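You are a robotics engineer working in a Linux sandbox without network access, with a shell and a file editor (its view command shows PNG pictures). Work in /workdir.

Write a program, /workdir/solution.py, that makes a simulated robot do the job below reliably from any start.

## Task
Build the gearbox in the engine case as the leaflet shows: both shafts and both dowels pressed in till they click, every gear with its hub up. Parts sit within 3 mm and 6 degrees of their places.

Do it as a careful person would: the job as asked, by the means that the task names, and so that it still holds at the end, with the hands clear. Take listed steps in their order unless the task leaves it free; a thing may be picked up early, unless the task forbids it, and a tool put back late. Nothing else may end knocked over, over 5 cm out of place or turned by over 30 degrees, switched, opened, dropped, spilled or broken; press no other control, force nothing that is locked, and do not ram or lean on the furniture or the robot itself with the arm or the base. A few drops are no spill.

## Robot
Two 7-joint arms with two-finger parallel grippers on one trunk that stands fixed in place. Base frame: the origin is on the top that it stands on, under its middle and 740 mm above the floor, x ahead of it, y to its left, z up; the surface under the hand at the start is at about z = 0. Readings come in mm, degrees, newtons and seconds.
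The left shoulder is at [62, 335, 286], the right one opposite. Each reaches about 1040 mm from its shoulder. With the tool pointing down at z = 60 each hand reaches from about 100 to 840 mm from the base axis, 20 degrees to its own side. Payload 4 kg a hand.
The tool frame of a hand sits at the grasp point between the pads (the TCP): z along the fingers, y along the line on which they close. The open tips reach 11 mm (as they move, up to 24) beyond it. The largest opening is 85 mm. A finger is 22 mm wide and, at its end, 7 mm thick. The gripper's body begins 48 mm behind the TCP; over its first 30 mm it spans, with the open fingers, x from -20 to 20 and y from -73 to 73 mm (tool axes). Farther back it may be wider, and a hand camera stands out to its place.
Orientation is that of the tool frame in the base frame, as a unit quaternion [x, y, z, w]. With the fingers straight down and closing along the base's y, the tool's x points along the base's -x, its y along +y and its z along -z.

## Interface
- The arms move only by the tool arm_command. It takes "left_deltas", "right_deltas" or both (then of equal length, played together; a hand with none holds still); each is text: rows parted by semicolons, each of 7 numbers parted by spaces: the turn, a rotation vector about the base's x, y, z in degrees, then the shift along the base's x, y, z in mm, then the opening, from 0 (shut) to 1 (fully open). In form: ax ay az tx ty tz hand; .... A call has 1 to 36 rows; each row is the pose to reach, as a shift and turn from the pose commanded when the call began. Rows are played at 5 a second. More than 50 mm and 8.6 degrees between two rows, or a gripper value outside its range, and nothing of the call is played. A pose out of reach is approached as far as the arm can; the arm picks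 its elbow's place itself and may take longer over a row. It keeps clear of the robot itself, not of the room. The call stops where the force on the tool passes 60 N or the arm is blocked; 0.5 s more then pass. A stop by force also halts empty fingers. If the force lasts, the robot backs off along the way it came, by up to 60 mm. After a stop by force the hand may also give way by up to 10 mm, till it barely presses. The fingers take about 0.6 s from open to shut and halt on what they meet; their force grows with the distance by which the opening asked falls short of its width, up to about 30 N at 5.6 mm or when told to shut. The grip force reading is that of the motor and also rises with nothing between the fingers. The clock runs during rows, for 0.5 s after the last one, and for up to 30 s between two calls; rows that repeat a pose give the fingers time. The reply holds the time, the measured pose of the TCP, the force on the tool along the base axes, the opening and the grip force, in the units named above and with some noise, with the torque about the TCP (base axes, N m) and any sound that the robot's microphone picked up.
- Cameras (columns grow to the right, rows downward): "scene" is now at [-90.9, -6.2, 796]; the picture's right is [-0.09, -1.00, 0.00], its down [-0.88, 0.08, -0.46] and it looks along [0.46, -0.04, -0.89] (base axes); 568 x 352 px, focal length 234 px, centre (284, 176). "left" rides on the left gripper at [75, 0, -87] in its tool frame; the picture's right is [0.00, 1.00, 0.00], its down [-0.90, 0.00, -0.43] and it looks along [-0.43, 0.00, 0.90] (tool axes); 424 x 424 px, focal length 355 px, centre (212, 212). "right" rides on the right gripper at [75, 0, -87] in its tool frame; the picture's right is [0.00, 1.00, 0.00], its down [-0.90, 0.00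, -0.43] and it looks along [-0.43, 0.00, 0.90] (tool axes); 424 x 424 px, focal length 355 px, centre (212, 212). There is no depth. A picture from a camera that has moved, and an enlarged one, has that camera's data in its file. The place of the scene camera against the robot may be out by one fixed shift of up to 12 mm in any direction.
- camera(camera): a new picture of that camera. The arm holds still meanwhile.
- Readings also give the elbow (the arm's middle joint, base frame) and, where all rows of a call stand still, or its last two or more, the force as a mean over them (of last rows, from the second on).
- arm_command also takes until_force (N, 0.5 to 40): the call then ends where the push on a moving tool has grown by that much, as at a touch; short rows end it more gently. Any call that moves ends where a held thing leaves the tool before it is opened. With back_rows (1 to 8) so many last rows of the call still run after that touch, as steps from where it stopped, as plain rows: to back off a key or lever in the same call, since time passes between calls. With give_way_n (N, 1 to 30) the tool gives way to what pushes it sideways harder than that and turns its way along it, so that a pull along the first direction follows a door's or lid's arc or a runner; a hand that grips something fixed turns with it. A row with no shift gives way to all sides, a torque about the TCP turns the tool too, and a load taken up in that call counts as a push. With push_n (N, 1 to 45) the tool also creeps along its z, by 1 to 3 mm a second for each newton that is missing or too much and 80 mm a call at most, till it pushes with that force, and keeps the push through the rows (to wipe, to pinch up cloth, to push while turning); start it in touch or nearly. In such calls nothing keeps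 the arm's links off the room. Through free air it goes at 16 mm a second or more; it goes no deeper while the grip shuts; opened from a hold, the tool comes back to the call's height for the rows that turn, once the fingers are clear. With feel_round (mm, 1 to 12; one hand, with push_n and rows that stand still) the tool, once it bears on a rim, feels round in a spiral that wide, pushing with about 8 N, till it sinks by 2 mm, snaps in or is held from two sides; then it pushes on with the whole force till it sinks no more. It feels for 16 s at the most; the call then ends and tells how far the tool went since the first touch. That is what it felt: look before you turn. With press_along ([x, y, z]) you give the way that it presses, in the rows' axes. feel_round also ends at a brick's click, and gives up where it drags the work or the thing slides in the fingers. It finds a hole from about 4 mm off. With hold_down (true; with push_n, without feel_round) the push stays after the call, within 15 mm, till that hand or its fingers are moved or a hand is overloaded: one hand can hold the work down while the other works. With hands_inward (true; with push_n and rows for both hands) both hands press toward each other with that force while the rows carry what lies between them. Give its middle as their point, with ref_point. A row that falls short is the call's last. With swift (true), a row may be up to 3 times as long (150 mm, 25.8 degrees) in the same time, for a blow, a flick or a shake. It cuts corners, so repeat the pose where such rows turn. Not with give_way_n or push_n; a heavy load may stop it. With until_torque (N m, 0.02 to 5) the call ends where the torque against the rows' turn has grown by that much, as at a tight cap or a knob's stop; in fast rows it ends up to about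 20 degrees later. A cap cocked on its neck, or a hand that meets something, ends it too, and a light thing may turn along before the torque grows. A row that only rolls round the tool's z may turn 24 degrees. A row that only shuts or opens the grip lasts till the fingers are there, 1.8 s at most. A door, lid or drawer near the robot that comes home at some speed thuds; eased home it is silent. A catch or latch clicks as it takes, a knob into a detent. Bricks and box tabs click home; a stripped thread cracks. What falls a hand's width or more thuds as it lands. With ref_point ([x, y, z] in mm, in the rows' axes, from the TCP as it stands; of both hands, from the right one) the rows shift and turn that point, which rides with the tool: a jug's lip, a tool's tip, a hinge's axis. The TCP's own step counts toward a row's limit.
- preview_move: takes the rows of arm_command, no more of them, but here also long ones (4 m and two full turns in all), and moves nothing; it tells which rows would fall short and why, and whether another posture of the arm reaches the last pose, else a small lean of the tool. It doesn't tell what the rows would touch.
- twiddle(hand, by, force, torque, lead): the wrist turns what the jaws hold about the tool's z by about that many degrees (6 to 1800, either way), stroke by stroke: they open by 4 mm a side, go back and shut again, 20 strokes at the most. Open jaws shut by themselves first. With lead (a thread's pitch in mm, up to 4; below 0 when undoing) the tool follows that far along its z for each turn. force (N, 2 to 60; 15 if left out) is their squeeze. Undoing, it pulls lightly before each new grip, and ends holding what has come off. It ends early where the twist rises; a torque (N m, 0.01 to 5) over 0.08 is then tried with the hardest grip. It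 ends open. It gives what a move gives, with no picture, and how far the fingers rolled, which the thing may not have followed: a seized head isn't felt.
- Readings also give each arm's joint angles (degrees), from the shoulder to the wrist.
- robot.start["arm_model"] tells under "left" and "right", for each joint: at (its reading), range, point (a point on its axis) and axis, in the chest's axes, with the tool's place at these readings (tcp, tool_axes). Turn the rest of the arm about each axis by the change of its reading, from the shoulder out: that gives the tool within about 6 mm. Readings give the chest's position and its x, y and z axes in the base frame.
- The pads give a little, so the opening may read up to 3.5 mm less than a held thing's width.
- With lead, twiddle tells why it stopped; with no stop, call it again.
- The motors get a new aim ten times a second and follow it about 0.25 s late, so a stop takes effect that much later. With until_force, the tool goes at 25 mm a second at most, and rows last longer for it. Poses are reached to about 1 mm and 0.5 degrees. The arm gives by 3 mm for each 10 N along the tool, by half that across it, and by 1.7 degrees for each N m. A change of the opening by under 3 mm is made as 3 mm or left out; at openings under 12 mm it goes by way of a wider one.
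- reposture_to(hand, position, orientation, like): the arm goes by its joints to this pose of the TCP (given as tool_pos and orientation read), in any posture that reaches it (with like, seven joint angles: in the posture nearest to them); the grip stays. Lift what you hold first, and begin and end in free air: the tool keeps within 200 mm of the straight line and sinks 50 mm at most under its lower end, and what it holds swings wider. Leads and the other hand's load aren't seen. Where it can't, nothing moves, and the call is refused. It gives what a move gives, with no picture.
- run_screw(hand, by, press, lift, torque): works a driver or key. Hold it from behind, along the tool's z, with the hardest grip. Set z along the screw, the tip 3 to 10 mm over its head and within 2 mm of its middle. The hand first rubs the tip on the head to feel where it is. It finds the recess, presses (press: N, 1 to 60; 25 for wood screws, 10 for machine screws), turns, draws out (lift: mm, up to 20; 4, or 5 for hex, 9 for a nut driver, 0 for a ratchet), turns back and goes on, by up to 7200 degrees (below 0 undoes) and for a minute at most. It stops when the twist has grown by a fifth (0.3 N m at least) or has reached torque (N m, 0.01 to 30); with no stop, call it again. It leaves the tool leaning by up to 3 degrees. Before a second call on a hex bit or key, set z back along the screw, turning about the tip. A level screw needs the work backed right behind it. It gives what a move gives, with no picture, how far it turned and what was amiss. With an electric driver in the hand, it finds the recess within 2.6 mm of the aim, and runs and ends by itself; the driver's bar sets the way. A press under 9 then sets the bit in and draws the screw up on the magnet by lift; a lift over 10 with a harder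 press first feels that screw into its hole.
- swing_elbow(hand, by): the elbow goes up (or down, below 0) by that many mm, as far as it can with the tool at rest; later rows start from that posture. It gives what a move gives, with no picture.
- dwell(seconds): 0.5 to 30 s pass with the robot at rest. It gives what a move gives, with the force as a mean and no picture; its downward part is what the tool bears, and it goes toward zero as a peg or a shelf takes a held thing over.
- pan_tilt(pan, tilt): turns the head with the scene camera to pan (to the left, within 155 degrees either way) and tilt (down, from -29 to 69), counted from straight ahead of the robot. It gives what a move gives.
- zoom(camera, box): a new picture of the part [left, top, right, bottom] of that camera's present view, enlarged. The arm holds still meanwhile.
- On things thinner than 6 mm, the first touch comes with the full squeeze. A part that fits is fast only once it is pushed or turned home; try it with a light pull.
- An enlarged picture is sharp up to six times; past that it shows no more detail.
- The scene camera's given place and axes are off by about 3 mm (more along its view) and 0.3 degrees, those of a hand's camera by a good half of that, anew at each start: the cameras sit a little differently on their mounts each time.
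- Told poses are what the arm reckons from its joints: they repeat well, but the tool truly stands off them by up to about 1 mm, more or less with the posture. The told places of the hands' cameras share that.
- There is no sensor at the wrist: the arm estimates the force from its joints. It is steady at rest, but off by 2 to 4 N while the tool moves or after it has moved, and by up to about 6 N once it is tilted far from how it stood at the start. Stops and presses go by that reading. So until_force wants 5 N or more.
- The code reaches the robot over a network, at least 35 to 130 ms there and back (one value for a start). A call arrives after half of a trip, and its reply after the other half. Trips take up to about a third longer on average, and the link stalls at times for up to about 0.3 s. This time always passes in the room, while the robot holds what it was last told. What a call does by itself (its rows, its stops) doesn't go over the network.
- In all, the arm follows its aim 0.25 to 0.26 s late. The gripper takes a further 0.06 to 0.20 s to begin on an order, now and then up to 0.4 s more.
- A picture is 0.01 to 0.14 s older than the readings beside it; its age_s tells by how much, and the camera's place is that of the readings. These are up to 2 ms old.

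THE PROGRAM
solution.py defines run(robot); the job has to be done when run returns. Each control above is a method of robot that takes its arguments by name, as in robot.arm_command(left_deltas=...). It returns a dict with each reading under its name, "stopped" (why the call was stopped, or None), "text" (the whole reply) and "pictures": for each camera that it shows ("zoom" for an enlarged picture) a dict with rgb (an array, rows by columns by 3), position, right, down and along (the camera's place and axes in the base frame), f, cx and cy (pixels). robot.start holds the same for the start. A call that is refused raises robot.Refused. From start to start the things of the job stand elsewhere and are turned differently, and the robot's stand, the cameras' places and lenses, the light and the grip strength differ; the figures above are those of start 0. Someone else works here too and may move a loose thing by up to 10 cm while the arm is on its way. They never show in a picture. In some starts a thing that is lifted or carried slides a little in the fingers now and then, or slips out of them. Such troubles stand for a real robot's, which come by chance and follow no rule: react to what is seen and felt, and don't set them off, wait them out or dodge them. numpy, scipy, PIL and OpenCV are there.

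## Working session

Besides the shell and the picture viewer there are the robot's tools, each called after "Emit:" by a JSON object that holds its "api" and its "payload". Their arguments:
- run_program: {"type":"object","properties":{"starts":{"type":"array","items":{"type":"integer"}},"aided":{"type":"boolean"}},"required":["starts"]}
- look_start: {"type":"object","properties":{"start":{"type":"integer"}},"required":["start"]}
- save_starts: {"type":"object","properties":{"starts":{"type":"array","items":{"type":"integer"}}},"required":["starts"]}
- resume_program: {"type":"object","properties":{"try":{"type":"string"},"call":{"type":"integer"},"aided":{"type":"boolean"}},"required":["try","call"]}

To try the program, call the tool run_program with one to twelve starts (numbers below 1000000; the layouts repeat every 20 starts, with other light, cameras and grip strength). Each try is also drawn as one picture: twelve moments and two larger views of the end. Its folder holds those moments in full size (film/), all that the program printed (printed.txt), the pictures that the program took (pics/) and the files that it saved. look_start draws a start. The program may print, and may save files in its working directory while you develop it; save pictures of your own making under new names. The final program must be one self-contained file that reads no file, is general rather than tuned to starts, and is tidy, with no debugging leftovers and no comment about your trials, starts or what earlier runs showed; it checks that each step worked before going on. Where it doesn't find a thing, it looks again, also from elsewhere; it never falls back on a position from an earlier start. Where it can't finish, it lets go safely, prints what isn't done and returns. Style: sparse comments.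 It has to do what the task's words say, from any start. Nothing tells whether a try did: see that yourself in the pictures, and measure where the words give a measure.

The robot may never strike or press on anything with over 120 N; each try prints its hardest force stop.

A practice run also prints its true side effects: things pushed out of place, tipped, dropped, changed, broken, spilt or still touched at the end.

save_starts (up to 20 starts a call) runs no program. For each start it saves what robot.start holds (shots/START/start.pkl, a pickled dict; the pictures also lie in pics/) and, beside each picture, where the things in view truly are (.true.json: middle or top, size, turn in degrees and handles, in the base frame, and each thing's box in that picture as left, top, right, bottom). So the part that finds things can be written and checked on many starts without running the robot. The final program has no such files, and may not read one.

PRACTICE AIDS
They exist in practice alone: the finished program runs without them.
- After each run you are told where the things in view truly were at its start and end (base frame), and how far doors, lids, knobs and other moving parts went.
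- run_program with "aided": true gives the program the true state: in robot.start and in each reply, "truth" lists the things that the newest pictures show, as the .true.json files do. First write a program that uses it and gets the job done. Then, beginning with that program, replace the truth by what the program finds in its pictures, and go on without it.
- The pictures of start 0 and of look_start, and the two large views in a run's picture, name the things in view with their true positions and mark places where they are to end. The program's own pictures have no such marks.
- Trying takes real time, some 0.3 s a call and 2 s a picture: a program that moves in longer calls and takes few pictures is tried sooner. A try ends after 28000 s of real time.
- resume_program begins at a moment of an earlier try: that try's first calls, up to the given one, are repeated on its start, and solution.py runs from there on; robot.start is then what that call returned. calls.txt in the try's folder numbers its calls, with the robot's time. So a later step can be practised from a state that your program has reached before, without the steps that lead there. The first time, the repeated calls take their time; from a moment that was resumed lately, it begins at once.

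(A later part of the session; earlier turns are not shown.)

```bash
cd /workdir; cat dev/p5_bench.py dev/p6_plan.py
```

```text
# ---------------------------------------------------------------- the bench and what lies on it

class Part:
    def __init__(self, name, shape, place, level):
        self.name, self.shape = name, shape
        self.seat = Pose(np.r_[place, level].astype(float), np.eye(3))
        self.pose = None
        self.fitted = False
        self.pressed_in = isinstance(shape, Shaft) or shape is DOWEL
        self.entry = BOSS_TOP if shape is DOWEL else DECK if self.pressed_in else SHAFT_TOP


def tilt_of(pose):
    return angle(pose.axis, Z)


def covers(outline, pose, point, margin=0.0):
    corners = cv2.convexHull(outline[:, :2].astype(np.float32))
    return cv2.pointPolygonTest(corners, tuple(pose.local(point)[:2].tolist()), True) > -margin


def tints(rgb):
    """Warmth, greenness and brightness of colours."""
    r, g, b = np.moveaxis(np.log(rgb + 12), -1, 0)
    return r - b, g - (r + b) / 2, (r + g + b) / 3


def looks_right(picture, shape, pose):
    """Tells the bush from the hubs and bearings, and one shaft from the other, by colour."""
    if shape is BUSH:
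        return tints(np.median(picture.colour(pose.at(cylinder(10.2, shape.height))), 0))[0] > .35
    if isinstance(shape, Shaft):
        own, usual = np.median(picture.colour(pose.at(cylinder(2, 45, 55, 65))), 0), np.median(picture.rgb, (0, 1))
        return (tints(own)[2] < tints(usual)[2] - .5) == (shape is MAIN_SHAFT)
    return True


def likely_places(view, shape, middle):
    rough = sweep(view, shape, middle, shape.attitudes(fine=False)[0], peaks=10, cell=2)
    return [shape.middle(fit.pose) for fit in distinct(rough, shape, 12)[:6]]


def peaks_of(field, view, middle, least, apart):
    """Points at the height of the view's middle where a field over the view is high, highest first."""
    found = []
    while len(found) < 8 and field.max() > least:
        place = cv2.minMaxLoc(field)[3]
        found.append(view.lift(place, middle[2]))
        cv2.circle(field, place, int(apart * view.density(middle)), -1, -1)
    return found


def busy_spots(view, middle):
    """Where edges run in all directions, as they do on a gear."""
    edges = view.directions(.7)
    every, real, imag = (cv2.GaussianBlur(field, (0, 0), 8 * view.density(middle))
                         for field in (np.abs(edges), edges.real.copy(), edges.imag.copy()))
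    return peaks_of(every - np.hypot(real, imag), view, middle, .15, 35)


def steel_spots(view, middle):
    """Where small patches of bright bare steel show."""
    warm, green, bright = tints(cv2.GaussianBlur(view.rgb, (0, 0), 1))
    table = green > np.percentile(green, 90) - .03
    steel = (np.clip((.07 - green) / .05, 0, 1) * np.clip((.33 - warm + np.median(warm[table])) / .12, 0, 1)
             * np.clip((bright - np.median(bright[table]) + .1) / .25, 0, 1) * view.mask)
    near, far = (cv2.GaussianBlur(steel, (0, 0), size * view.density(middle)) for size in (3, 14))
    return peaks_of(near - 2 * far, view, middle, .1, 14)


class Bench:
    def __init__(self):
        self.board = self.case = self.leaflet = None
        self.parts = [Part(*step) for step in STEPS]
        self.mistakes, self.suspects = [], []

    def loose(self):
        return [part for part in self.parts if not part.fitted]

    def pose_of(self, part):
        return self.case @ part.seat if part.fitted else part.pose

    def bodies(self, without=()):
        return [self.pose_of(part).at(part.shape.hull) for part in self.parts
                if part not in without and self.pose_of(part)]

    def shift(self, by):
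        self.board, self.case, self.leaflet = (pose.shifted(by) for pose in (self.board, self.case, self.leaflet))
        for part in self.parts:
            part.pose = part.pose and part.pose.shifted(by)

    def ground(self, point, margin=0.0):
        if covers(CASE_WALL, self.case, point):
            return self.case.p[2] + CASE_FLOOR
        return max([0] + [solid[:, 2].max() for solid in (BOARD_BLOCK, MAT_BLOCK, RACK_BLOCK)
                          if covers(solid, self.board, point, margin)])

    def rested(self, shape, pose, eye, most=np.inf):
        """Slides a fitted pose along the line of sight till the part stands on what is under it."""
        middle, tilt = shape.middle(pose), tilt_of(pose)
        level = self.ground(middle, shape.radius / 2)
        if isinstance(shape, Shaft):
            level = RACK_FLOOR if tilt < 20 and covers(RACK_BLOCK, self.board, pose.p) else min(level, 14)
        elif 9 < tilt % 90 < 75 and not covers(BOARD_BLOCK, self.board, middle, -shape.radius):
            level = 0
        gap = pose.at(shape.hull)[:, 2].min() - level
        return pose.shifted(-gap * (middle - eye) / (middle - eye)[2]) if abs(gap) < most else pose

    def find_board(self, picture):
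        middle = np.array([330.0, 0, 6])
        view = picture.warped(middle, -Z, .5, (620, 320))
        rough = sweep(view, BOARD, middle, [turn(Z, a) for a in np.arange(-102, -77, 1.0)])[0]
        return refine(picture, BOARD, rough.pose, [15, 15, 15, .3, .3, 2], (8, 4, 2, 1))

    def find_case(self, picture):
        middle = self.board.at([0, 0, 14 + CASE.height / 2])
        view = picture.warped(middle, -Z, 1, (330, 220))
        rough = sweep(view, CASE, middle, [self.board.R @ turn(Z, a) for a in range(-40, 41, 2)])[0]
        return refine(picture, CASE, rough.pose, [5, 5, .1, .05, .05, 2], (2, 1, .6))

    def find_leaflet(self, picture):
        middle = self.board.at([0, 210, LEAFLET.height / 2])
        view = picture.warped(middle, -Z, .7, (400, 130))
        rough = sweep(view, LEAFLET, middle, [self.board.R @ turn(Z, a) for a in np.arange(-15, 15.1, .5)])[0]
        return refine(picture, LEAFLET, rough.pose, [5, 5, .1, .1, .1, 2], (3, 2, 1))

    def mistaken(self, shape, point):
        return any(s is shape and np.linalg.norm((point - place)[:2]) < 12 for s, place in self.mistakes)

    def scan(self, picture, centre, half, wanted):
        """Looks for the wanted parts within half (along y and x) of a point; returns those that it misses."""
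        middle = np.r_[centre[:2], 16]
        missing = list(wanted)

        def overview():
            return picture.warped(middle, -Z, 1.3, half)

        def claim(part, places, least, within=5, attitudes=None):
            best = Fit(least, None)
            for place in places:
                fit = find(picture, part.shape, place, within, [4, 4, 3, 5, 5, 5], attitudes)
                pose = self.rested(part.shape, fit.pose, picture.pose.p)
                if (fit.score > best.score and looks_right(picture, part.shape, fit.pose)
                        and not self.mistaken(part.shape, part.shape.middle(pose))):
                    best = Fit(fit.score, pose)
                if best.score > .7:
                    break
            if best.pose:
                part.pose = best.pose
                missing.remove(part)
                picture.hide(best.pose.at(part.shape.hull * [1.15, 1.15, 1]))

        for part in [part for part in missing if isinstance(part.shape, Shaft)]:
            claim(part, self.board.at(RACK_HOLES) + Z * Shaft.height / 2, .45, attitudes=[[np.eye(3)]])
        for body in [self.leaflet.at(LEAFLET_SHEET), *map(self.case.at, CASE_POSTS), *self.bodies(without=wanted)]:
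            picture.hide(body)
        for part in [part for shape in (*SILVER, *BLACK, BUSH, MAIN_SHAFT, COUNTERSHAFT)
                     for part in missing if part.shape is shape]:
            claim(part, likely_places(overview(), part.shape, middle), .66)
        for part in [part for part in missing if part.shape is not DOWEL]:
            claim(part, busy_spots(overview(), middle), .5, within=22)
        picture.hide(self.case.at(CASE_HULL))
        spots = steel_spots(overview(), middle)
        for part in [part for part in missing if part.shape is DOWEL]:
            while spots and part in missing:
                claim(part, [spots.pop(0)], .35)
        self.suspects = busy_spots(overview(), middle) if missing else []
        return missing


# ---------------------------------------------------------------- room to move

MARGINS = 1, 4, 12
HAND_BODY = np.vstack([block((-21, 21), (-40, 40), (-80, -47), 5), cylinder(33, -82, count=32),
                       cylinder(44, *range(-82, -180, -8), count=40), cylinder(50, *range(-180, -350, -12), count=32),
                       block((-55, -30), (-22, 22), (-130, -78), 8), block((45, 101), (-17, 17), (-123, -77), 8),
                       block((30, 83), (-46, 46), (-173, -122), 10)])


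def tip_depth(opening):
    return np.sqrt(57.1 ** 2 - (opening / 2 - 4.9) ** 2) - 32.5


@lru_cache(None)
def hand_points(opening):
    """Points on the hand in the tool frame: those of the pads, and all the others."""
    half, tip = opening / 2, tip_depth(opening)
    pad = block((-11, 11), (half, half + 7), (tip - 38, tip), 3)
    links = strokes([(0, half + 8, tip - 6), (0, half + 12, tip - 14), (0, half + 13, tip - 38),
                     (0, half + 32, tip - 52), (0, max(half + 32, 62), -66), (0, 68, -100)], 4)[:, :3]
    links = np.vstack([links + x * X * (1 + (links[:, 2:] < tip - 38) * .4) for x in (-11, -5, 0, 5, 11)])
    return np.vstack([pad, pad * [1, -1, 1]]), np.vstack([links, links * [1, -1, 1], HAND_BODY])


class Space:
    """The heights of all that one arm has to keep clear of, on a grid of 1 mm."""
    corner, size = np.array([-100, -800]), np.array([950, 1600])

    def __init__(self, bench, arm, idle_arm, without=()):
        self.bench, self.arm = bench, arm
        board, case = bench.board, bench.case
        solids = [board.at(solid) for solid in (BOARD_BLOCK, MAT_BLOCK, RACK_BLOCK)] + bench.bodies(without)
        solids += [case.at(np.c_[CASE_WALL, np.full(len(CASE_WALL), CASE_FLOOR)]), *map(case.at, CASE_POSTS)]
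        solids += [case.at(cylinder(7.3, FLANGE, centre=lug)) for lug in LUGS]
        solids += [case.at(np.vstack([cylinder(3.4, FLANGE, centre=end) for end in ends]))
                   for ends in zip(CASE_WALL, CASE_WALL[1:])]
        solids += [bench.leaflet.at(block((-212, 212), (z * LEAFLET_SLOPE - 2, 195), (0, z + 3)))
                   for z in range(0, LEAFLET_TOP, 3)]
        for side in (-1, 1):
            # Past the ends of the board, where the parts give out, there may be rags and a wall.
            edge = max([370] + [side * board.local(part.pose.p)[0] for part in bench.parts if part.pose]) + 45
            solids += [board.at(block((edge + z / 1.5, 900), (-500, 600), (0, z)) * [side, 1, 1]) for z in range(0, 151, 10)]
            solids += [board.at(block((690, 900), (-500, 600), (0, 2000)) * [side, 1, 1])]
        solids += [cylinder(62, 350, centre=arm.shoulder[:2]), cylinder(70, 900, centre=(0, 0))]
        solids += [np.vstack([cylinder(110, 900, centre=p[:2]) for p in (idle_arm.shoulder, idle_arm.pose.p)])]
        heights = np.zeros(self.size[::-1], np.float32)
        for solid in sorted(solids, key=lambda points: points[:, 2].max()):
            cells = (solid[:, :2] - self.corner).round().astype(np.int32)
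            cv2.fillConvexPoly(heights, cv2.convexHull(cells), float(solid[:, 2].max()))
        self.heights = {margin: cv2.dilate(heights, np.ones((2 * margin + 1,) * 2, np.uint8)) for margin in MARGINS}

    def under(self, points, margin):
        i, j = np.clip((points[:, :2] - self.corner).round().astype(int), 0, self.size - 1).T
        return self.heights[margin][j, i]

    def gap(self, pose, opening, margin, load=np.zeros((0, 3))):
        """How far the hand could sink before it comes within the margin of something."""
        pads, rest = hand_points(round(opening))
        near, far = pose.at(np.vstack([pads, load])), pose.at(rest)
        return min((near[:, 2] - self.under(near, margin)).min(), (far[:, 2] - self.under(far, margin)).min() - margin)

    def squeeze(self, pose, opening):
        """A cost that grows as the room round the hand gets tight."""
        return sum(cost for margin, cost in ((4, 4.0), (12, 1.5)) if self.gap(pose, opening, margin) < -2.5)

    def under_shelf(self, q):
        tool, elbow = self.arm.forward(q)
        forearm = np.linspace(tool.p - HAND * tool.axis, elbow, 8)
        return not ((forearm[:, 0] > self.bench.board.p[0] + 35) & (forearm[:, 2] > 580)).any()

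    def posture(self, pose):
        q = self.arm.posture(pose)
        return q if q is not None and self.under_shelf(q) else None

    def lifted(self, pose, opening, gap, load=np.zeros((0, 3))):
        return pose.shifted(Z * max(gap - self.gap(pose, opening, 4, load), 0))

    def route(self, goal, load):
        """A pose above the hand and postures from there to above the goal, all with room to spare."""
        arm = self.arm
        home = Pose(np.array([330.0, 150 * arm.sign, 240]), tool_axes(-30 * arm.sign))
        for stops in ([arm.aim, goal], [arm.aim, home, goal]):
            for floor in range(60, 281, 20):
                poses = [stop.shifted(Z * max(floor - stop.p[2], 0)) for stop in stops]
                postures = [self.posture(pose) for pose in poses]
                if any(q is None for q in postures):
                    continue
                legs = [np.linspace(a, b, int(np.abs(b - a).max() / 2.5) + 2) for a, b in zip(postures, postures[1:])]
                if all(self.under_shelf(q) and self.gap(arm.forward(q)[0], arm.opening_now(), 12, load) > 12
                       for q in np.vstack(legs)):
                    return poses, postures
        raise Trouble(f'no free way for the {arm.side} arm')

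    def flat_spots(self, count=4):
        """Bare places on the board or the table, handy for the arm, to set a part down."""
        spots = []
        for x in range(-400, 401, 20):
            for y in range(-200, 201, 20):
                point = self.bench.board.at([x, y, 0])
                point[2] = self.bench.ground(point)
                tops = self.under(point + np.vstack([cylinder(r, 0) for r in range(0, 101, 20)]), 12).reshape(6, -1)
                room = np.argmax(np.r_[(np.abs(tops - point[2]) > 2.5).any(1), True])
                q = self.arm.posture(Pose(point + 25 * Z, tool_axes(bearing(point - self.arm.shoulder))))
                if room > 2 and q is not None:
                    cost = strain(q) - 2 * room + np.linalg.norm(point - self.bench.case.p) / 60 + 3 * (point[2] == 0)
                    spots.append((cost, len(spots), point))
        kept = []
        for _, _, point in sorted(spots):
            if all(np.linalg.norm(point - other) > 50 for other in kept):
                kept.append(point)
        return kept[:count]


# ---------------------------------------------------------------- choosing how to hold and to set down

Grasp = namedtuple('Grasp', 'cost arm pose width opening purpose')
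Release = namedtuple('Release', 'cost pose opening')


def strain(q):
    """A cost for postures near the limits of the elbow, the wrist and its roll."""
    return max(q[3] - 134, 0) * .4 + max(45 - q[3], 0) * .15 + max(abs(q[5]) - 95, 0) * .2 + max(abs(q[6]) - 140, 0) * .1


def pad_pose(frame, spin, pitch, corner, low, width):
    """Tool pose with the pads' lowest corner at a given height over the frame's origin and so far to the side."""
    R = tool_axes(spin, pitch)
    across, along = 11 * np.cos(np.radians(pitch)), 11 * np.sin(np.radians(abs(pitch)))
    tips = np.copysign(1, pitch) * (corner + across) * heading(spin) + (low + along) * Z
    return frame @ Pose(tips - tip_depth(width) * R[:, 2], R)


def grips(shape, pose, purpose):
    """Tool poses that close on the part, each with the width and a cost."""
    width = shape.width
    if purpose == 'lay':
        frame = Pose(shape.middle(pose), turn(Z, bearing(pose.axis)))
        ways = [(0, width), (180, width)] + [(90, shape.height), (270, shape.height)] * (shape is DOWEL)
        sets = [(0, -11), (0, -5), (0, -17), *product((-15, 15), (-7, -2))]
        for (spin, span), (pitch, corner), roll in product(ways, sets, (0, -12, 12)):
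            rolled = frame @ Pose(np.zeros(3), turn(heading(spin), roll))
            cost = .1 * abs(pitch) + .2 * abs(corner + 11) + 3 * (span != width)
            yield pad_pose(rolled, spin, pitch, corner, max(.9 - width / 2, -6), span), span, cost
        return
    ends = [(pose.p, pose.axis), (pose.at(Z * shape.height), -pose.axis)][:1 + shape.two_way]
    for foot, axis in [end for end in ends if end[1][2] > -.5]:
        frame = Pose(foot, np.eye(3) if axis[2] > .9975 else swing(Z, axis) @ turn(Z, bearing(axis)))
        if axis[2] > .5:
            for size in (0, 10) if shape is DOWEL else (0, 10, 20, 30, 40, 50, 60):
                for pitch, spin in product({size, -size}, range(0, 360, 15)):
                    corner = -11 * max(1 - size / 35, .3)
                    yield pad_pose(frame, spin, pitch, corner, shape.grip_level, width), width, .12 * size
        elif purpose == 'stand' or isinstance(shape, Shaft):
            for size, side, roll in product((35, 45, 55), (1, -1), (0, -12, 12)):
                corner = min(width / 2 - .9 - 22 * np.cos(np.radians(size)), -3)
                low = 1.5 if shape.two_way else shape.grip_level
                yield pad_pose(frame, 90 - 90 * side + roll, side * size, corner, low, width), width, .1 * abs(size - 45)


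def squared(shape, hold):
    """How a part comes to lie between the pads: they centre it and turn it into their plane."""
    axis = unit(hold.axis * ([1, 0, 1] if abs(hold.axis[1]) < .7 else Y))
    return Pose(shape.middle(hold) * [1, 0, 1] - axis * shape.height / 2, swing(hold.axis, axis) @ hold.R)


def footing(shape, hold, purpose):
    """The point on which a held part is to stand and its upward direction, in the tool frame."""
    if purpose == 'lay':
        up = unit(hold.axis * hold.axis[2] - Z)
        return shape.middle(hold) - shape.width / 2 * up, up
    if shape.two_way and hold.axis[2] > 0:
        return hold.at(Z * shape.height), -hold.axis
    return hold.p, hold.axis


def poses_over(point, foot, up):
    level = swing(up, Z)
    level = turn(Z, 90 - bearing(level[:, 1])) @ level
    return [Pose(point - R @ foot, R) for R in (turn(Z, a) @ level for a in range(0, 360, 15))]


def releases(space, part, hold, width, purpose, spots=()):
    """The ways in which the arm can bring a held part to its seat or to a free spot, each with its posture."""
    case = space.bench.case
    foot, up = footing(part.shape, hold, purpose)
    slides = purpose == 'fit' and not part.pressed_in
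    rise = part.entry - part.seat.p[2] if purpose == 'fit' else 0
    spare = rise - 20 if slides else max(rise - 6, 0)
    found = []
    for rank, point in enumerate([case.at(part.seat.p)] if purpose == 'fit' else spots):
        for pose in poses_over(point, foot, up):
            if space.posture(pose.shifted(Z * (rise + 20))) is None:
                continue
            for opening in (width + 12, width + 6):
                short = max(.4 - min(space.gap(pose, w, 1) for w in (width, opening)), 0)
                short = short + 2 if short and slides else short
                low = pose.shifted(Z * short)
                q = space.posture(low)
                if short <= spare + .8 and q is not None:
                    cost = strain(q) + space.squeeze(low, opening) + short * (.04 if slides else 1) + rank
                    found.append((Release(cost + (opening < width + 12), low, opening), q))
                    break
    return found


def best_release(options, q_now):
    return min((release._replace(cost=release.cost + np.abs(q - q_now).max() / 100) for release, q in options),
               key=lambda release: release.cost, default=None)


def best_grasp(spaces, part, active):
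    """The best way to take a part: straight to its seat if it can be, else to set it down more handily."""
    shape = part.shape
    for purpose in ('fit', 'stand', 'lay'):
        if purpose == 'lay' and abs(part.pose.axis[2]) >= .5:
            break
        found = []
        for space in spaces:
            arm, options = space.arm, {}
            spots = space.flat_spots() if purpose != 'fit' else ()
            for pose, width, cost in grips(shape, part.pose, purpose):
                q = space.posture(pose)
                if q is None or space.posture(pose.shifted(60 * Z - 20 * pose.axis)) is None:
                    continue
                for opening in (width + 14, width + 7):
                    short = max(.5 - min(space.gap(pose, width, 1), space.gap(pose, opening, 1),
                                         space.gap(pose.shifted(-20 * pose.axis), opening, 1)), 0)
                    if short < 2:
                        break
                else:
                    continue
                pose = pose.shifted(Z * short)
                hold = squared(shape, pose.inverse() @ part.pose)
                key = np.round(np.r_[footing(shape, hold, purpose)[1] * 8, width]).astype(int).tobytes()
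                if key not in options:
                    options[key] = releases(space, part, hold, width, purpose, spots)
                release = best_release(options[key], q)
                if release:
                    cost += (release.cost + strain(q) + space.squeeze(pose, opening) + 2 * (opening < width + 14)
                             + 1.5 * short + 6 * abs(pose.R[2, 1]) + angle(pose.axis, -Z) / 40
                             + np.abs(q - arm.joints).max() / 80 + 1.5 * (arm is not active))
                    found.append(Grasp(cost, arm, pose, width, opening, purpose))
        if found:
            return min(found, key=lambda grasp: grasp.cost)
    raise Trouble(f'no way to take the {part.name}')
```

```bash
cd /workdir; tail -90 solution.py; cat dev/vt.py dev/dbg.py dev/mont.py; cat /tmp/a8.py; cat /tmp/a11.py
```

```text
        if not 256 < reach < 712:
            return None
        rise = np.arccos((UPPER_ARM ** 2 + reach ** 2 - FOREARM ** 2) / (2 * UPPER_ARM * reach))
        lean = 90 - np.degrees(np.arcsin(wrist[2] / reach) + rise)
        bend = np.degrees(np.arccos((reach ** 2 - UPPER_ARM ** 2 - FOREARM ** 2) / (2 * UPPER_ARM * FOREARM)))
        forearm = turn(Z, bearing(wrist)) @ turn(Y, lean + bend)
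        rest = forearm.T @ self.mirror @ pose.R @ self.mirror @ turn(Z, 180)
        twist = bearing(rest[:, 2])
        if abs(twist) > 125:
            twist -= np.copysign(180, twist)
        rest = turn(Z, -twist) @ rest
        tip = np.degrees(np.arctan2(rest[0, 2], rest[2, 2]))
        roll = np.degrees(np.arctan2(rest[1, 0], rest[1, 1]))
        if abs(tip) > 108 or abs(roll) > 160 or abs(bearing(wrist)) > 110:
            return None
        return np.array([-bearing(wrist), lean, 0, bend, twist, tip, roll])

    def forward(self, q):
        """Tool pose and elbow position of a posture."""
        upper = turn(Z, -q[0]) @ turn(Y, q[1])
        fore = upper @ turn(Z, q[2]) @ turn(Y, q[3])
        hand = fore @ turn(Z, q[4]) @ turn(Y, q[5]) @ turn(Z, q[6] + 180)
        elbow = self.shoulder + self.mirror @ upper[:, 2] * UPPER_ARM
        tcp = elbow + self.mirror @ (fore[:, 2] * FOREARM + hand[:, 2] * HAND)
        return Pose(tcp, self.mirror @ hand @ self.mirror), elbow

    def play(self, poses, **options):
        """Sends the poses as rows and keeps track of the commanded pose."""
        for first in range(0, len(poses), 18 if not options else 36):
            part = poses[first:first + (18 if not options else 36)]
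            rows = [np.r_[Rotation.from_matrix(pose.R @ self.aim.R.T).as_rotvec(degrees=True),
                          pose.p - self.aim.p, self.opening / OPENING] for pose in part]
            text = ';'.join(' '.join('%.4f' % v for v in row) for row in rows)
            reply = self.read(self.robot.arm_command(**{self.side + '_deltas': text}, **options))
            stopped = reply['stopped'] or ''
            arrived = np.linalg.norm(self.pose.p - part[-1].p) < 2.5 and not stopped
            self.aim = part[-1] if arrived and 'push_n' not in options else self.pose
            if not arrived:
                return False
        return True

    def line(self, goal, step=35.0):
        spin = Rotation.from_matrix(goal.R @ self.aim.R.T).as_rotvec()
        shift = goal.p - self.aim.p
        count = int(max(np.linalg.norm(shift) / step, np.degrees(np.linalg.norm(spin)) / 8)) + 1
        return [Pose(self.aim.p + t * shift, Rotation.from_rotvec(t * spin).as_matrix() @ self.aim.R)
                for t in np.arange(1, count + 1) / count]

    def move(self, goal, step=35.0):
        if not self.play(self.line(goal, step) + [goal]):
            raise Trouble(f'{self.side} arm did not arrive: {self.reply["stopped"]}')

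    def grip(self, opening):
        self.opening = min(opening, OPENING)
        self.play([self.aim] * 3)

    def settle(self, pose):
        """Takes the elbow-up posture for a pose by a move of the joints."""
        self.read(self.robot.reposture_to(
            hand=self.side, position=pose.p.tolist(), like=self.posture(pose).tolist(),
            orientation=Rotation.from_matrix(pose.R).as_quat().tolist()))
        self.aim = self.pose if self.reply['stopped'] else pose

import pickle
from PIL import Image
np.set_printoptions(suppress=True,precision=2,linewidth=200)
def log(a,tag=''):
    r=a.reply; extra=[l[:110] for l in r['text'].split('\n') if not l.startswith(('left','right','chest','head','time_s'))]
    print(file=open('log.txt','a'),*(tag,a.side[0],'t%.1f'%r['time_s'],a.pose.p,'z',a.pose.axis,'F',a.force,'w',a.width,a.joints.round().astype(int),extra or ''))
def P(p,az,pitch=0): return Pose(np.array(p,float),tool_axes(az,pitch))
def run(robot):
    L,R=Arm(robot,'left'),Arm(robot,'right')
    for a in (L,R):
        s=a.sign
        a.move(Pose(np.r_[a.aim.p[:2],min(a.aim.p[2],240)],a.aim.R))
        a.move(Pose(np.array([320,330*s,230.]),a.aim.R)) if 0 else None
        a.move(P([320,330*s,230],180+40*s)); log(a)
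        a.read(robot.swing_elbow(hand=a.side,by=200)); log(a,'swing')
        a.settle(a.aim); log(a,'settle')
        a.move(P([290,440*s,230],-50*s)); a.move(P([290,440*s,230],25*s)); log(a)
    robot.pan_tilt(pan=0,tilt=62)
    r=robot.camera(camera='scene'); c=r['pictures']['scene']; truth=r['truth']
    k=1200/c['f']; w,h=568/k,352/k; M=np.zeros((704,1704,3),np.uint8)
    for i in range(3):
        for j in range(2):
            l,t=c['cx']+(i-1.5)*w,c['cy']+(j-1)*h
            r=robot.zoom(camera='scene',box=[l,t,l+w,t+h]); p=r['pictures']['zoom']; truth=truth+r['truth']
            M[j*352:(j+1)*352,i*568:(i+1)*568]=p['rgb']
    c=dict(c,rgb=M,f=1200,cx=852,cy=352,truth=list({(t['name'],tuple(t['centre'])):t for t in truth}.values()))
    pickle.dump(c,open('survey.pkl','wb')); Image.fromarray(M).save('survey.png')
import sys,glob,pickle,time
src=''.join(open('/workdir/dev/'+f).read() for f in sorted(__import__('os').listdir('/workdir/dev')) if f[0]=='p' and f[1].isdigit())
exec(compile(src,'lib','exec'))
from PIL import Image
np.set_printoptions(suppress=True,precision=2,linewidth=200)
NAMES={'largest silver gear':SILVER[0],'large silver gear':SILVER[1],'small silver gear':SILVER[2],'smallest silver gear':SILVER[3],'small black gear':BLACK[0],'middle black gear':BLACK[1],'large black gear':BLACK[2],'bronze bush':BUSH,'hollow dowel':DOWEL,'black main shaft':MAIN_SHAFT,'silver countershaft':COUNTERSHAFT}
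def overlay(pic,items,scale=1,gamma=.7):
    im=(255*(pic.rgb/255)**gamma).astype(np.uint8); im=cv2.resize(im,None,fx=scale,fy=scale,interpolation=cv2.INTER_CUBIC)
    for sh,pose in items:
        _,px,_=pic.trace(sh.contour(pose.local(pic.pose.p)),pose)
        for u in px:
            if np.abs(u).max()<1e4: cv2.circle(im,tuple(((u+.5)*scale-.5).round().astype(int)),1,(255,0,0),-1)
    return im
def grid(ims,cols,out='/tmp/m.png'):
    h=max(i.shape[0] for i in ims); w=max(i.shape[1] for i in ims); M=np.zeros((h*((len(ims)+cols-1)//cols),w*cols,3),np.uint8)
    for k,i in enumerate(ims): M[k//cols*h:k//cols*h+i.shape[0],k%cols*w:k%cols*w+i.shape[1]]=i
    Image.fromarray(M).save(out)
import json
def truth(start,extra=()):
    T=list(extra)
    for f in glob.glob('/workdir/shots/%d/pics/*.true.json'%(start%20)):
        d=json.load(open(f)); T+=d if isinstance(d,list) else d.get('things',[])
    out=[]
    for t in T:
        if not any(o['name']==t['name'] and np.linalg.norm(np.subtract(o['centre'],t['centre']))<5 for o in out): out.append(t)
    return out
def surveys():
    for f in sorted(glob.glob('/workdir/runs/*_start*/survey.pkl')):
        c=pickle.load(open(f,'rb')); n=int(f.split('start')[1].split('/')[0]); yield n,Picture.of(c),truth(n,c.get('truth',()))

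import pickle
from PIL import Image
np.set_printoptions(suppress=True,precision=2,linewidth=200)
def log(a,tag=''):
    r=a.reply; extra=[l[:110] for l in r['text'].split('\n') if not l.startswith(('left','right','chest','head','time_s'))]
    print(file=open('log.txt','a'),*(tag,a.side[0],'t%.1f'%r['time_s'],a.pose.p,'z',a.pose.axis,'F',a.force,'w',a.width,a.joints.round().astype(int),extra or ''))
def P(p,az,pitch=0): return Pose(np.array(p,float),tool_axes(az,pitch))
import sys
from PIL import Image, ImageDraw
def mont(fs,cols,out='/tmp/m.png',scale=1.0,label=True):
    ims=[Image.open(f).convert('RGB') for f in fs]
    w=int(max(i.width for i in ims)*scale); h=int(max(i.height for i in ims)*scale)
    M=Image.new('RGB',(w*cols,h*((len(ims)+cols-1)//cols)))
    for k,(i,f) in enumerate(zip(ims,fs)):
        i=i.resize((int(i.width*scale),int(i.height*scale)),Image.LANCZOS)
        if label: ImageDraw.Draw(i).text((3,3),f.split('/')[-1][:-4],fill=(255,255,0))
        M.paste(i,(k%cols*w,k//cols*h))
    M.save(out)
if __name__=='__main__':
    mont(sys.argv[4:],int(sys.argv[2]),sys.argv[1],float(sys.argv[3]))
exec(open('/workdir/dev/vt.py').read())
for n,pic,T in surveys():
    if len(sys.argv)>1 and str(n) not in sys.argv: continue
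    t0=time.time(); B=Bench(); b=B.find_board(pic)
    tc=[np.array(t['centre']) for t in T if t['name']=='left engine case'][0]
    off=b.pose.p-[tc[0]+29,tc[1],0]; pic.pose=pic.pose.shifted(-off); B.board=b.pose.shifted(-off)
    B.case=B.find_case(pic).pose; B.leaflet=B.find_leaflet(pic).pose
    miss=B.scan(pic,B.board.p,(480,240),B.parts); s=''
    for p in B.parts:
        tr=[t for t in T if t['name']==(p.name if p.shape is not DOWEL else 'hollow dowel')]
        if p.pose is None: s+=' MISS:'+p.name; continue
        m=p.shape.middle(p.pose)
        if not tr: s+=' ?'; continue
        t=min(tr,key=lambda t:np.linalg.norm(m-t['centre'])); d=np.linalg.norm(m-t['centre']); dt=abs(tilt_of(p.pose)-t['tilt']); dt=min(dt,abs(180-tilt_of(p.pose)-t['tilt'])) if p.shape.two_way else dt
        s+=' %.0f'%d+('(t%.0f)'%dt if dt>6 else '')
    print(n,'%.0fs'%(time.time()-t0),s,*[x[:2].round() for x in B.suspects])
    if len(sys.argv)>1: Image.fromarray(overlay(pic,[(p.shape,p.pose) for p in B.parts if p.pose is not None],1,1)).save('/tmp/m.png')
exec(open('/workdir/dev/vt.py').read())
class Fake:
    def __init__(s,n): s.start=pickle.load(open('/workdir/shots/%d/start.pkl'%n,'rb'))
for n,pic,T in surveys():
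    if len(sys.argv)>1 and str(n) not in sys.argv: continue
    fn='/tmp/bench%d.pkl'%n
    B=Bench()
    try: B.board,B.case,B.leaflet,ps=pickle.load(open(fn,'rb'))
    except Exception:
        b=B.find_board(pic)
        tc=[np.array(t['centre']) for t in T if t['name']=='left engine case'][0]
        off=b.pose.p-[tc[0]+29,tc[1],0]; pic.pose=pic.pose.shifted(-off); B.board=b.pose.shifted(-off)
        B.case=B.find_case(pic).pose; B.leaflet=B.find_leaflet(pic).pose
        B.scan(pic,B.board.p,(450,240),B.parts); ps=[p.pose for p in B.parts]; pickle.dump((B.board,B.case,B.leaflet,ps),open(fn,'wb'))
    for p,q in zip(B.parts,ps): p.pose=q
    arms=[Arm(Fake(n%20),s) for s in('left','right')]
    for a in arms: a.pose=a.aim=Pose(np.array([290,440*a.sign,230.]),tool_axes(25*a.sign)); a.joints=a.posture(a.pose)
    t0=time.time(); s=''
    for p in B.parts:
        if p.pose is None: p.fitted=True; s+=' --'; continue
        sp=[Space(B,a,b,[p]) for a,b in (arms,arms[::-1])]
        try:
            g=best_grasp(sp,p,None); h=g.pose.inverse()@p.pose
            s+=' %s%s%.0f/%.0f'%(g.arm.side[0],g.purpose[0] if g.purpose!='fit' else '',angle(footing(p.shape,h,g.purpose)[1],-Z),g.cost)+'n'*int(g.opening<g.width+14)+'E'*(g.width==22)
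        except Trouble as e: 
            s+=' NONE'+str(p.pose.p.round())+str(p.pose.axis)
            for sp_ in sp:
                G=[g for pu in ('fit','stand','lay') for g in grips(p.shape,p.pose,pu)]; ok=[g for g in G if sp_.posture(g[0]) is not None]
                print(sp_.flat_spots())
                for g in [g for g in ok if sp_.gap(g[0],g[1]+7,1)>-1]:
                    h=squared(p.shape,g[0].inverse()@p.pose); print(sp_.arm.side,g[1:],sp_.gap(g[0],g[1],1),sp_.gap(g[0].shifted(-20*g[0].axis),g[1]+7,1),footing(p.shape,h,'lay'),len(releases(sp_,p,h,g[1],'lay',sp_.flat_spots())))
                s+=' [%d %d %s]'%(len(G),len(ok),np.sort([sp_.gap(g[0],g[1]+7,1) for g in ok])[-3:])
        p.fitted=True
    print(n,'%.0fs'%(time.time()-t0),s)
```

```bash
cd /workdir; cat layouts.txt | head -80; ls runs; ls runs/011_start30; cat runs/005_start0/calls.txt | head -30
```

```text
== 0 [362.9, 101.7, 353.2] [376.6, -263.0, 308.1] [-5.1, 62.4] [18.0, 10.5, -23.1, 87.3, 4.1, 83.0, 138.8] [122.3, -33.2, 75.8, 104.9, 32.2, 85.0, 127.8] 233.9 354.9 354.9
   black main shaft       [440, -230, 71] y -90.0 t 0
   bronze bush            [297, -425, 6] y 160.0 t 180
   gearbox leaflet        [625, -40, 133] y -90.0 t 0
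   gearbox parts board    [350, -40, 15] y -90.0 t 0
   hollow dowel           [420, -115, 17] y -4.0 t 90
   hollow dowel           [500, 59, 5] y 135.0 t 90
   large black gear       [200, -289, 14] y -86.0 t 18
   large silver gear      [341, 234, 20] y -17.0 t 0
   largest silver gear    [201, 300, 15] y 144.0 t 15
   left engine case       [321, -40, 27] y -90.0 t 0
   middle black gear      [275, -330, 20] y -90.0 t 0
   silver countershaft    [440, -290, 71] y -90.0 t 0
   small black gear       [457, -138, 20] y -168.0 t 0
   small silver gear      [441, 57, 20] y 95.0 t 0
   smallest silver gear   [233, 156, 20] y 115.0 t 0
== 1 [359.3, 111.6, 359.3] [399.4, -227.4, 300.6] [-5.7, 61.4] [17.0, 9.1, -22.5, 87.7, 3.4, 83.8, 140.3] [-37.6, 20.0, -72.2, 98.3, 19.7, 76.1, 141.5] 211.8 354.9 354.9
   black main shaft       [440, -230, 71] y -90.0 t 0
   gearbox leaflet        [618, -31, 133] y -90.0 t 0
   gearbox parts board    [350, -40, 15] y -90.0 t 0
   hollow dowel           [424, -31, 18] y -73.0 t 84
   hollow dowel           [461, -137, 17] y 101.0 t 90
   large black gear       [180, -84, 8] y 13.0 t 0
   large silver gear      [427, 305, 20] y 36.0 t 0
   largest silver gear    [223, 175, 20] y -73.0 t 0
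   left engine case       [321, -40, 27] y -90.0 t 0
   middle black gear      [185, -326, 8] y -21.0 t 0
   silver countershaft    [440, -290, 71] y -90.0 t 0
   small black gear       [384, -223, 20] y -66.0 t 0
   small silver gear      [475, 84, 20] y -78.0 t 0
   smallest silver gear   [269, 288, 20] y -101.0 t 0
== 2 [477.5, 259.1, 259.2] [352.3, -130.7, 364.0] [21.2, 68.8] [-11.5, 21.0, -29.2, 92.7, 10.8, 69.1, 160.0] [9.8, 7.1, -27.9, 89.3, 3.3, 84.5, 142.3] 264.6 354.9 354.9
   black main shaft       [440, -130, 71] y -90.0 t 0
   bronze bush            [476, -248, 18] y -88.0 t 0
   gearbox leaflet        [616, 7, 133] y -91.0 t 0
   gearbox parts board    [350, 60, 15] y -90.0 t 0
   hollow dowel           [411, 203, 17] y 169.0 t 90
   large black gear       [180, -62, 8] y -147.0 t 0
   large silver gear      [296, 426, 15] y -55.0 t 18
   largest silver gear    [237, 308, 20] y 127.0 t 0
   left engine case       [321, 60, 27] y -90.0 t 0
   middle black gear      [196, -278, 8] y -45.0 t 0
   orange shop t-shirt    [407, 633, 44] y None t None
   silver countershaft    [440, -190, 71] y -90.0 t 0
   small black gear       [475, 150, 20] y 147.0 t 0
   small silver gear      [457, 35, 20] y 3.0 t 0
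   smallest silver gear   [197, 181, 8] y 133.0 t 0
== 3 [457.1, 44.7, 234.0] [457.1, -295.0, 261.7] [4.9, 68.8] [24.6, 29.1, -17.3, 83.0, 8.9, 69.2, 137.1] [-44.1, 41.8, -86.9, 96.2, 42.2, 83.3, 132.0] 271.4 354.9 354.9
   black main shaft       [390, -230, 71] y -90.0 t 0
   bronze bush            [271, -373, 18] y 36.0 t 0
   gearbox leaflet        [565, -91, 133] y -90.0 t 0
   gearbox parts board    [300, -40, 15] y -90.0 t 0
   hollow dowel           [364, 109, 17] y -90.0 t 90
   hollow dowel           [429, -157, 17] y -159.0 t 90
   large black gear       [150, -121, 14] y -84.0 t 18
   large silver gear      [405, 318, 17] y 160.0 t 23
   largest silver gear    [127, 121, 8] y 13.0 t 0
   left engine case       [271, -40, 27] y -90.0 t 0
   middle black gear      [205, -357, 20] y -38.0 t 0
   silver countershaft    [390, -290, 71] y -90.0 t 0
   small black gear       [248, -228, 20] y -175.0 t 0
   small silver gear      [313, 138, 20] y -112.0 t 0
   smallest silver gear   [149, 266, 8] y 57.0 t 0
== 4 [368.9, 75.5, 331.4] [454.3, -298.0, 263.2] [2.5, 62.6] [24.7, 13.6, -18.9, 87.2, 4.5, 80.0, 136.0] [-44.9, 41.8, -87.7, 96.5, 42.1, 83.6, 132.3] 272.5 354.9 354.9
   black main shaft       [440, -230, 71] y -90.0 t 0
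   bronze bush            [204, -418, 6] y 160.0 t 0
   gearbox leaflet        [621, 4, 133] y -87.0 t 0
   gearbox parts board    [350, -40, 15] y -90.0 t 0
   hollow dowel           [310, 118, 17] y 146.0 t 90
   hollow dowel           [501, 177, 5] y 177.0 t 90
   large black gear       [199, -107, 14] y -139.0 t 17
   large silver gear      [430, 296, 20] y -16.0 t 0
   largest silver gear    [235, 286, 20] y -122.0 t 0
   left engine case       [321, -40, 27] y -90.0 t 0
   middle black gear      [183, -326, 8] y 73.0 t 0
   silver countershaft    [440, -290, 71] y -90.0 t 0
   small black gear       [449, 34, 20] y 32.0 t 0
   small silver gear      [469, 101, 20] y 113.0 t 0
   smallest silver gear   [191, 185, 8] y -30.0 t 0
== 5 [456.2, 55.0, 234.1] [441.5, -316.9, 271.4] [-8.3, 64.6] [21.3, 28.8, -21.0, 84.3, 10.7, 69.0, 136.2] [-127.5, -48.1, -76.9, 98.0, -46.7, 94.2, -127.8] 292.9 354.9 354.9
002_start1
003_start0
004_start0
005_start0
006_start0
007_start0
008_start0
009_start0
010_start20
010_start21
011_start22
011_start23
011_start24
011_start25
011_start26
011_start27
011_start28
011_start29
011_start30
calls.txt
film
film.png
log.txt
pics
printed.txt
solution.py
survey.pkl
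survey.png
1 7.8 s reposture_to
2 13.4 s reposture_to
3 15.3 s arm_command
4 15.4 s zoom
5 16.9 s arm_command
6 17.0 s zoom
7 18.3 s arm_command
8 18.4 s zoom
9 20.2 s arm_command
10 20.3 s zoom
11 23.0 s arm_command
12 23.1 s zoom
13 24.6 s arm_command
14 24.7 s zoom
15 26.0 s arm_command
16 26.1 s zoom
17 28.0 s arm_command
18 28.1 s zoom
19 30.6 s arm_command
20 30.6 s zoom
21 32.1 s arm_command
22 32.2 s zoom
23 33.5 s arm_command
24 33.6 s zoom
25 35.5 s arm_command
26 35.6 s zoom
27 38.0 s arm_command
28 38.1 s zoom
29 39.8 s arm_command
30 39.9 s zoom
```

View /workdir/start0/pics/000_scene.png

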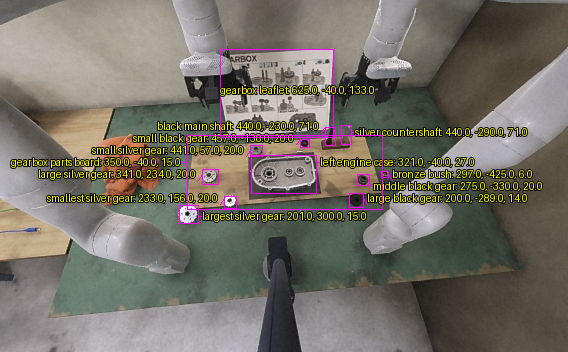

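```bash
cd /workdir; for r in 006 007 008 009; do echo == $r; ls runs/${r}_start0 | head -30 | tr '\n' ' '; ls runs/${r}_start0/pics | wc -l; done; sed -n '/^def run/,$p' runs/009_start0/solution.py; tail -30 runs/009_start0/printed.txt | cut -c1-250
```

```text
== 006
calls.txt counter_grip.pkl counter_grip.png counter_held.pkl counter_held.png counter_in.pkl counter_in.png counter_over.pkl counter_over.png counter_pre.pkl counter_pre.png film film.png g36_done.pkl g36_done.png g36_grip.pkl g36_grip.png g36_over.pkl g36_over.png g52_done.pkl g52_done.png g52_grip.pkl g52_grip.png g52_held.pkl g52_held.png g52_on.pkl g52_on.png g52_over.pkl g52_over.png g52_over0.pkl 78
== 007
calls.txt film film.png pics printed.txt solution.py 6
== 008
calls.txt film film.png front012.pkl front045.pkl front100.pkl pics printed.txt side.pkl solution.py 22
== 009
calls.txt film film.png h0.pkl h0.png pics printed.txt s0.pkl s0.png s1.pkl s1.png solution.py 12
def run(robot):
    L,R=Arm(robot,'left'),Arm(robot,'right')
    for a in (L,R):
        s=a.sign
        a.move(Pose(np.r_[min(a.aim.p[0],330),a.aim.p[1],230],a.aim.R)); log(a)
        a.move(P([320,330*s,230],180-40*s if 0 else 180+40*s)); log(a)
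        a.read(robot.swing_elbow(hand=a.side,by=200)); log(a,'swing')
        a.settle(a.aim); log(a,'settle'); print(a.posture(a.aim))
        a.move(P([300,430*s,230],-90*s)); log(a); print(a.posture(a.aim))
    def sv(n,r):
        p=list(r['pictures'].values())[0]; pickle.dump(p,open(n+'.pkl','wb')); Image.fromarray(p['rgb']).save(n+'.png')
    robot.pan_tilt(pan=0,tilt=25); sv('s0',robot.camera(camera='scene'))
    robot.pan_tilt(pan=-50,tilt=50); sv('s1',robot.camera(camera='scene'))
    # look along the shelf
    L.move(P([330,200,230],-90)); L.move(P([300,-50,300],-90,0)); L.move(P([300,-50,300],90+0,0)) if 0 else None
    L.move(P([330,200,230],0));L.move(P([330,200,230],85)); L.move(P([330,-80,380],85,-85)); log(L); sv('h0',robot.camera(camera='left'))
    L.move(P([330,200,230],85)); L.move(P([300,430,230],45))
    R.move(P([330,-230,200],90)); R.move(P([330,-230,45],90)); 
    for g in (85,61,51,38,24,10,0):
        R.grip(g); R.play(R.line(P([330,-230,15],90),1.5),until_force=6); log(R,'T'); R.read(robot.dwell(seconds=.5)); log(R,'D'); R.move(P([330,-230,45],90))
 l t1.6 [329.6 101.6 230. ] z [ 0. -0. -1.] F [-0.3 -0.1  0.2] w 85.3 [ 20  13 -24 109   6  60 133] 
 l t3.8 [319.5 329.8 230. ] z [-0.  0. -1.] F [-0.2 -1.4 -1.5] w 85.3 [ -5  -1  -5 123   0  58 140] 
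swing l t4.6 [319.7 329.5 229.9] z [-0.01  0.   -1.  ] F [-0.2 -1.4 -1.4] w 85.3 [ -5  -1  -5 123   0  58 140] 
settle l t5.6 [319.7 330.5 230. ] z [ 0.  0. -1.] F [-1.5 -0.4 -1.2] w 85.3 [ -5  -1  -5 123   0  58 140] 
[ -0.    -0.9    0.   122.97   0.    57.93 140.  ]
 l t7.8 [300.  430.3 229.6] z [ 0. -0. -1.] F [-0.6 -0.8  0.7] w 85.3 [-17  -1   6 123   0  58 113] 
[-22.64  -0.9    0.   122.97   0.    57.93 112.64]
 r t9.2 [ 329.8 -263.   229.7] z [ 0.  0. -1.] F [2.3 1.7 3.2] w 85.3 [120 -34  76 122  35  71 120] 
 r t11.2 [ 319.6 -330.2  230. ] z [ 0.  0. -1.] F [0.1 3.  1.3] w 85.3 [ 99 -28  74 125  30  67 100] 
swing r t13.4 [ 319.8 -330.4  229.7] z [ 0.  0. -1.] F [2.  1.  0.1] w 85.3 [ 68  -6  65 124   6  58 134] 
settle r t17.2 [ 319.7 -329.9  230.5] z [ 0.  0. -1.] F [1.  0.8 1.3] w 85.3 [ 11  -1  11 123   0  58 140] 
[ -0.    -0.9    0.   122.97   0.    57.93 140.  ]
 r t19.4 [ 299.9 -430.4  229.7] z [ 0.  0. -1.] F [1.6 4.9 1.1] w 85.3 [ -1  -2  22 124   0  58 113] 
[-22.64  -0.9    0.   122.97   0.    57.93 112.64]
 l t36.7 [330.  -80.3 379.9] z [-0.08 -0.99 -0.09] F [-0.9 -1.2 -3.1] w 85.3 [ 14  22  -6 128 -99  76 -30] 
T r t51.6 [ 329.9 -230.    22.7] z [ 0.  0. -1.] F [2.  2.1 3.1] w 85.3 [ 20  33  -1 136   1  11  69] ['stopped in row 18 (right hand): the force on the tool changed by as much as was asked; the commanded pose now ']
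D r t52.7 [ 329.9 -230.    22.7] z [ 0.  0. -1.] F [2.1 2.2 2.9] w 85.3 [ 20  33  -1 136   1  11  69] 
T r t58.2 [ 329.5 -229.6   30.3] z [ 0.  0. -1.] F [1.3 2.  1.7] w 61.3 [ 20  31  -1 136   2  13  68] ['stopped in row 12 (right hand): the force on the tool changed by as much as was asked; the commanded pose now ']
D r t59.3 [ 329.7 -229.5   30.3] z [ 0.  0. -1.] F [1.4 2.2 1.7] w 61.3 [ 20  31  -1 136   2  13  68] 
T r t64.5 [ 330.6 -230.5   32.6] z [-0.  0. -1.] F [0.7 2.4 1.9] w 51.3 [ 19  31  -1 136   2  14  68] ['stopped in row 11 (right hand): the force on the tool changed by as much as was asked; the commanded pose now ']
D r t65.6 [ 330.6 -230.5   32.6] z [-0.  0. -1.] F [0.5 2.3 1.7] w 51.3 [ 19  31  -1 136   2  13  68] 
T r t70.4 [ 330.2 -229.6   34.3] z [ 0.  0. -1.] F [0.9 2.7 2.5] w 38.3 [ 19  30  -1 136   2  14  68] ['stopped in row 9 (right hand): the force on the tool changed by as much as was asked; the commanded pose now l']
D r t71.5 [ 330.2 -229.6   34.4] z [ 0.  0. -1.] F [0.8 2.5 2.2] w 38.3 [ 19  30  -1 136   2  14  68] 
T r t76.2 [ 330.2 -230.    36.1] z [-0. -0. -1.] F [0.1 2.4 2.8] w 24.0 [ 19  30  -1 135   2  15  67] ['stopped in row 9 (right hand): the force on the tool changed by as much as was asked; the commanded pose now l']
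D r t77.3 [ 330.3 -229.9   36.1] z [-0. -0. -1.] F [0.  2.6 2.5] w 24.0 [ 19  30  -1 135   2  15  67] 
T r t82.0 [ 329.9 -230.3   36.3] z [ 0.  0. -1.] F [0.3 2.6 0.8] w 10.0 [ 19  30  -1 136   3  14  67] ['stopped in row 9 (right hand): the force on the tool changed by as much as was asked; the commanded pose now l']
D r t83.1 [ 329.9 -230.4   36.3] z [ 0.  0. -1.] F [0.4 2.6 0.7] w 10.0 [ 19  30  -1 136   3  14  67] 
T r t87.6 [ 330.  -230.    35.8] z [-0.01 -0.   -1.  ] F [1.6 2.1 2.8] w 0.0 [ 19  30  -1 135   3  15  67] ['stopped in row 8 (right hand): the force on the tool changed by as much as was asked; the commanded pose now l']
D r t88.7 [ 330.  -230.    35.8] z [-0.01 -0.   -1.  ] F [1.3 2.1 2.7] w 0.0 [ 19  30  -1 135   3  15  67] 
```

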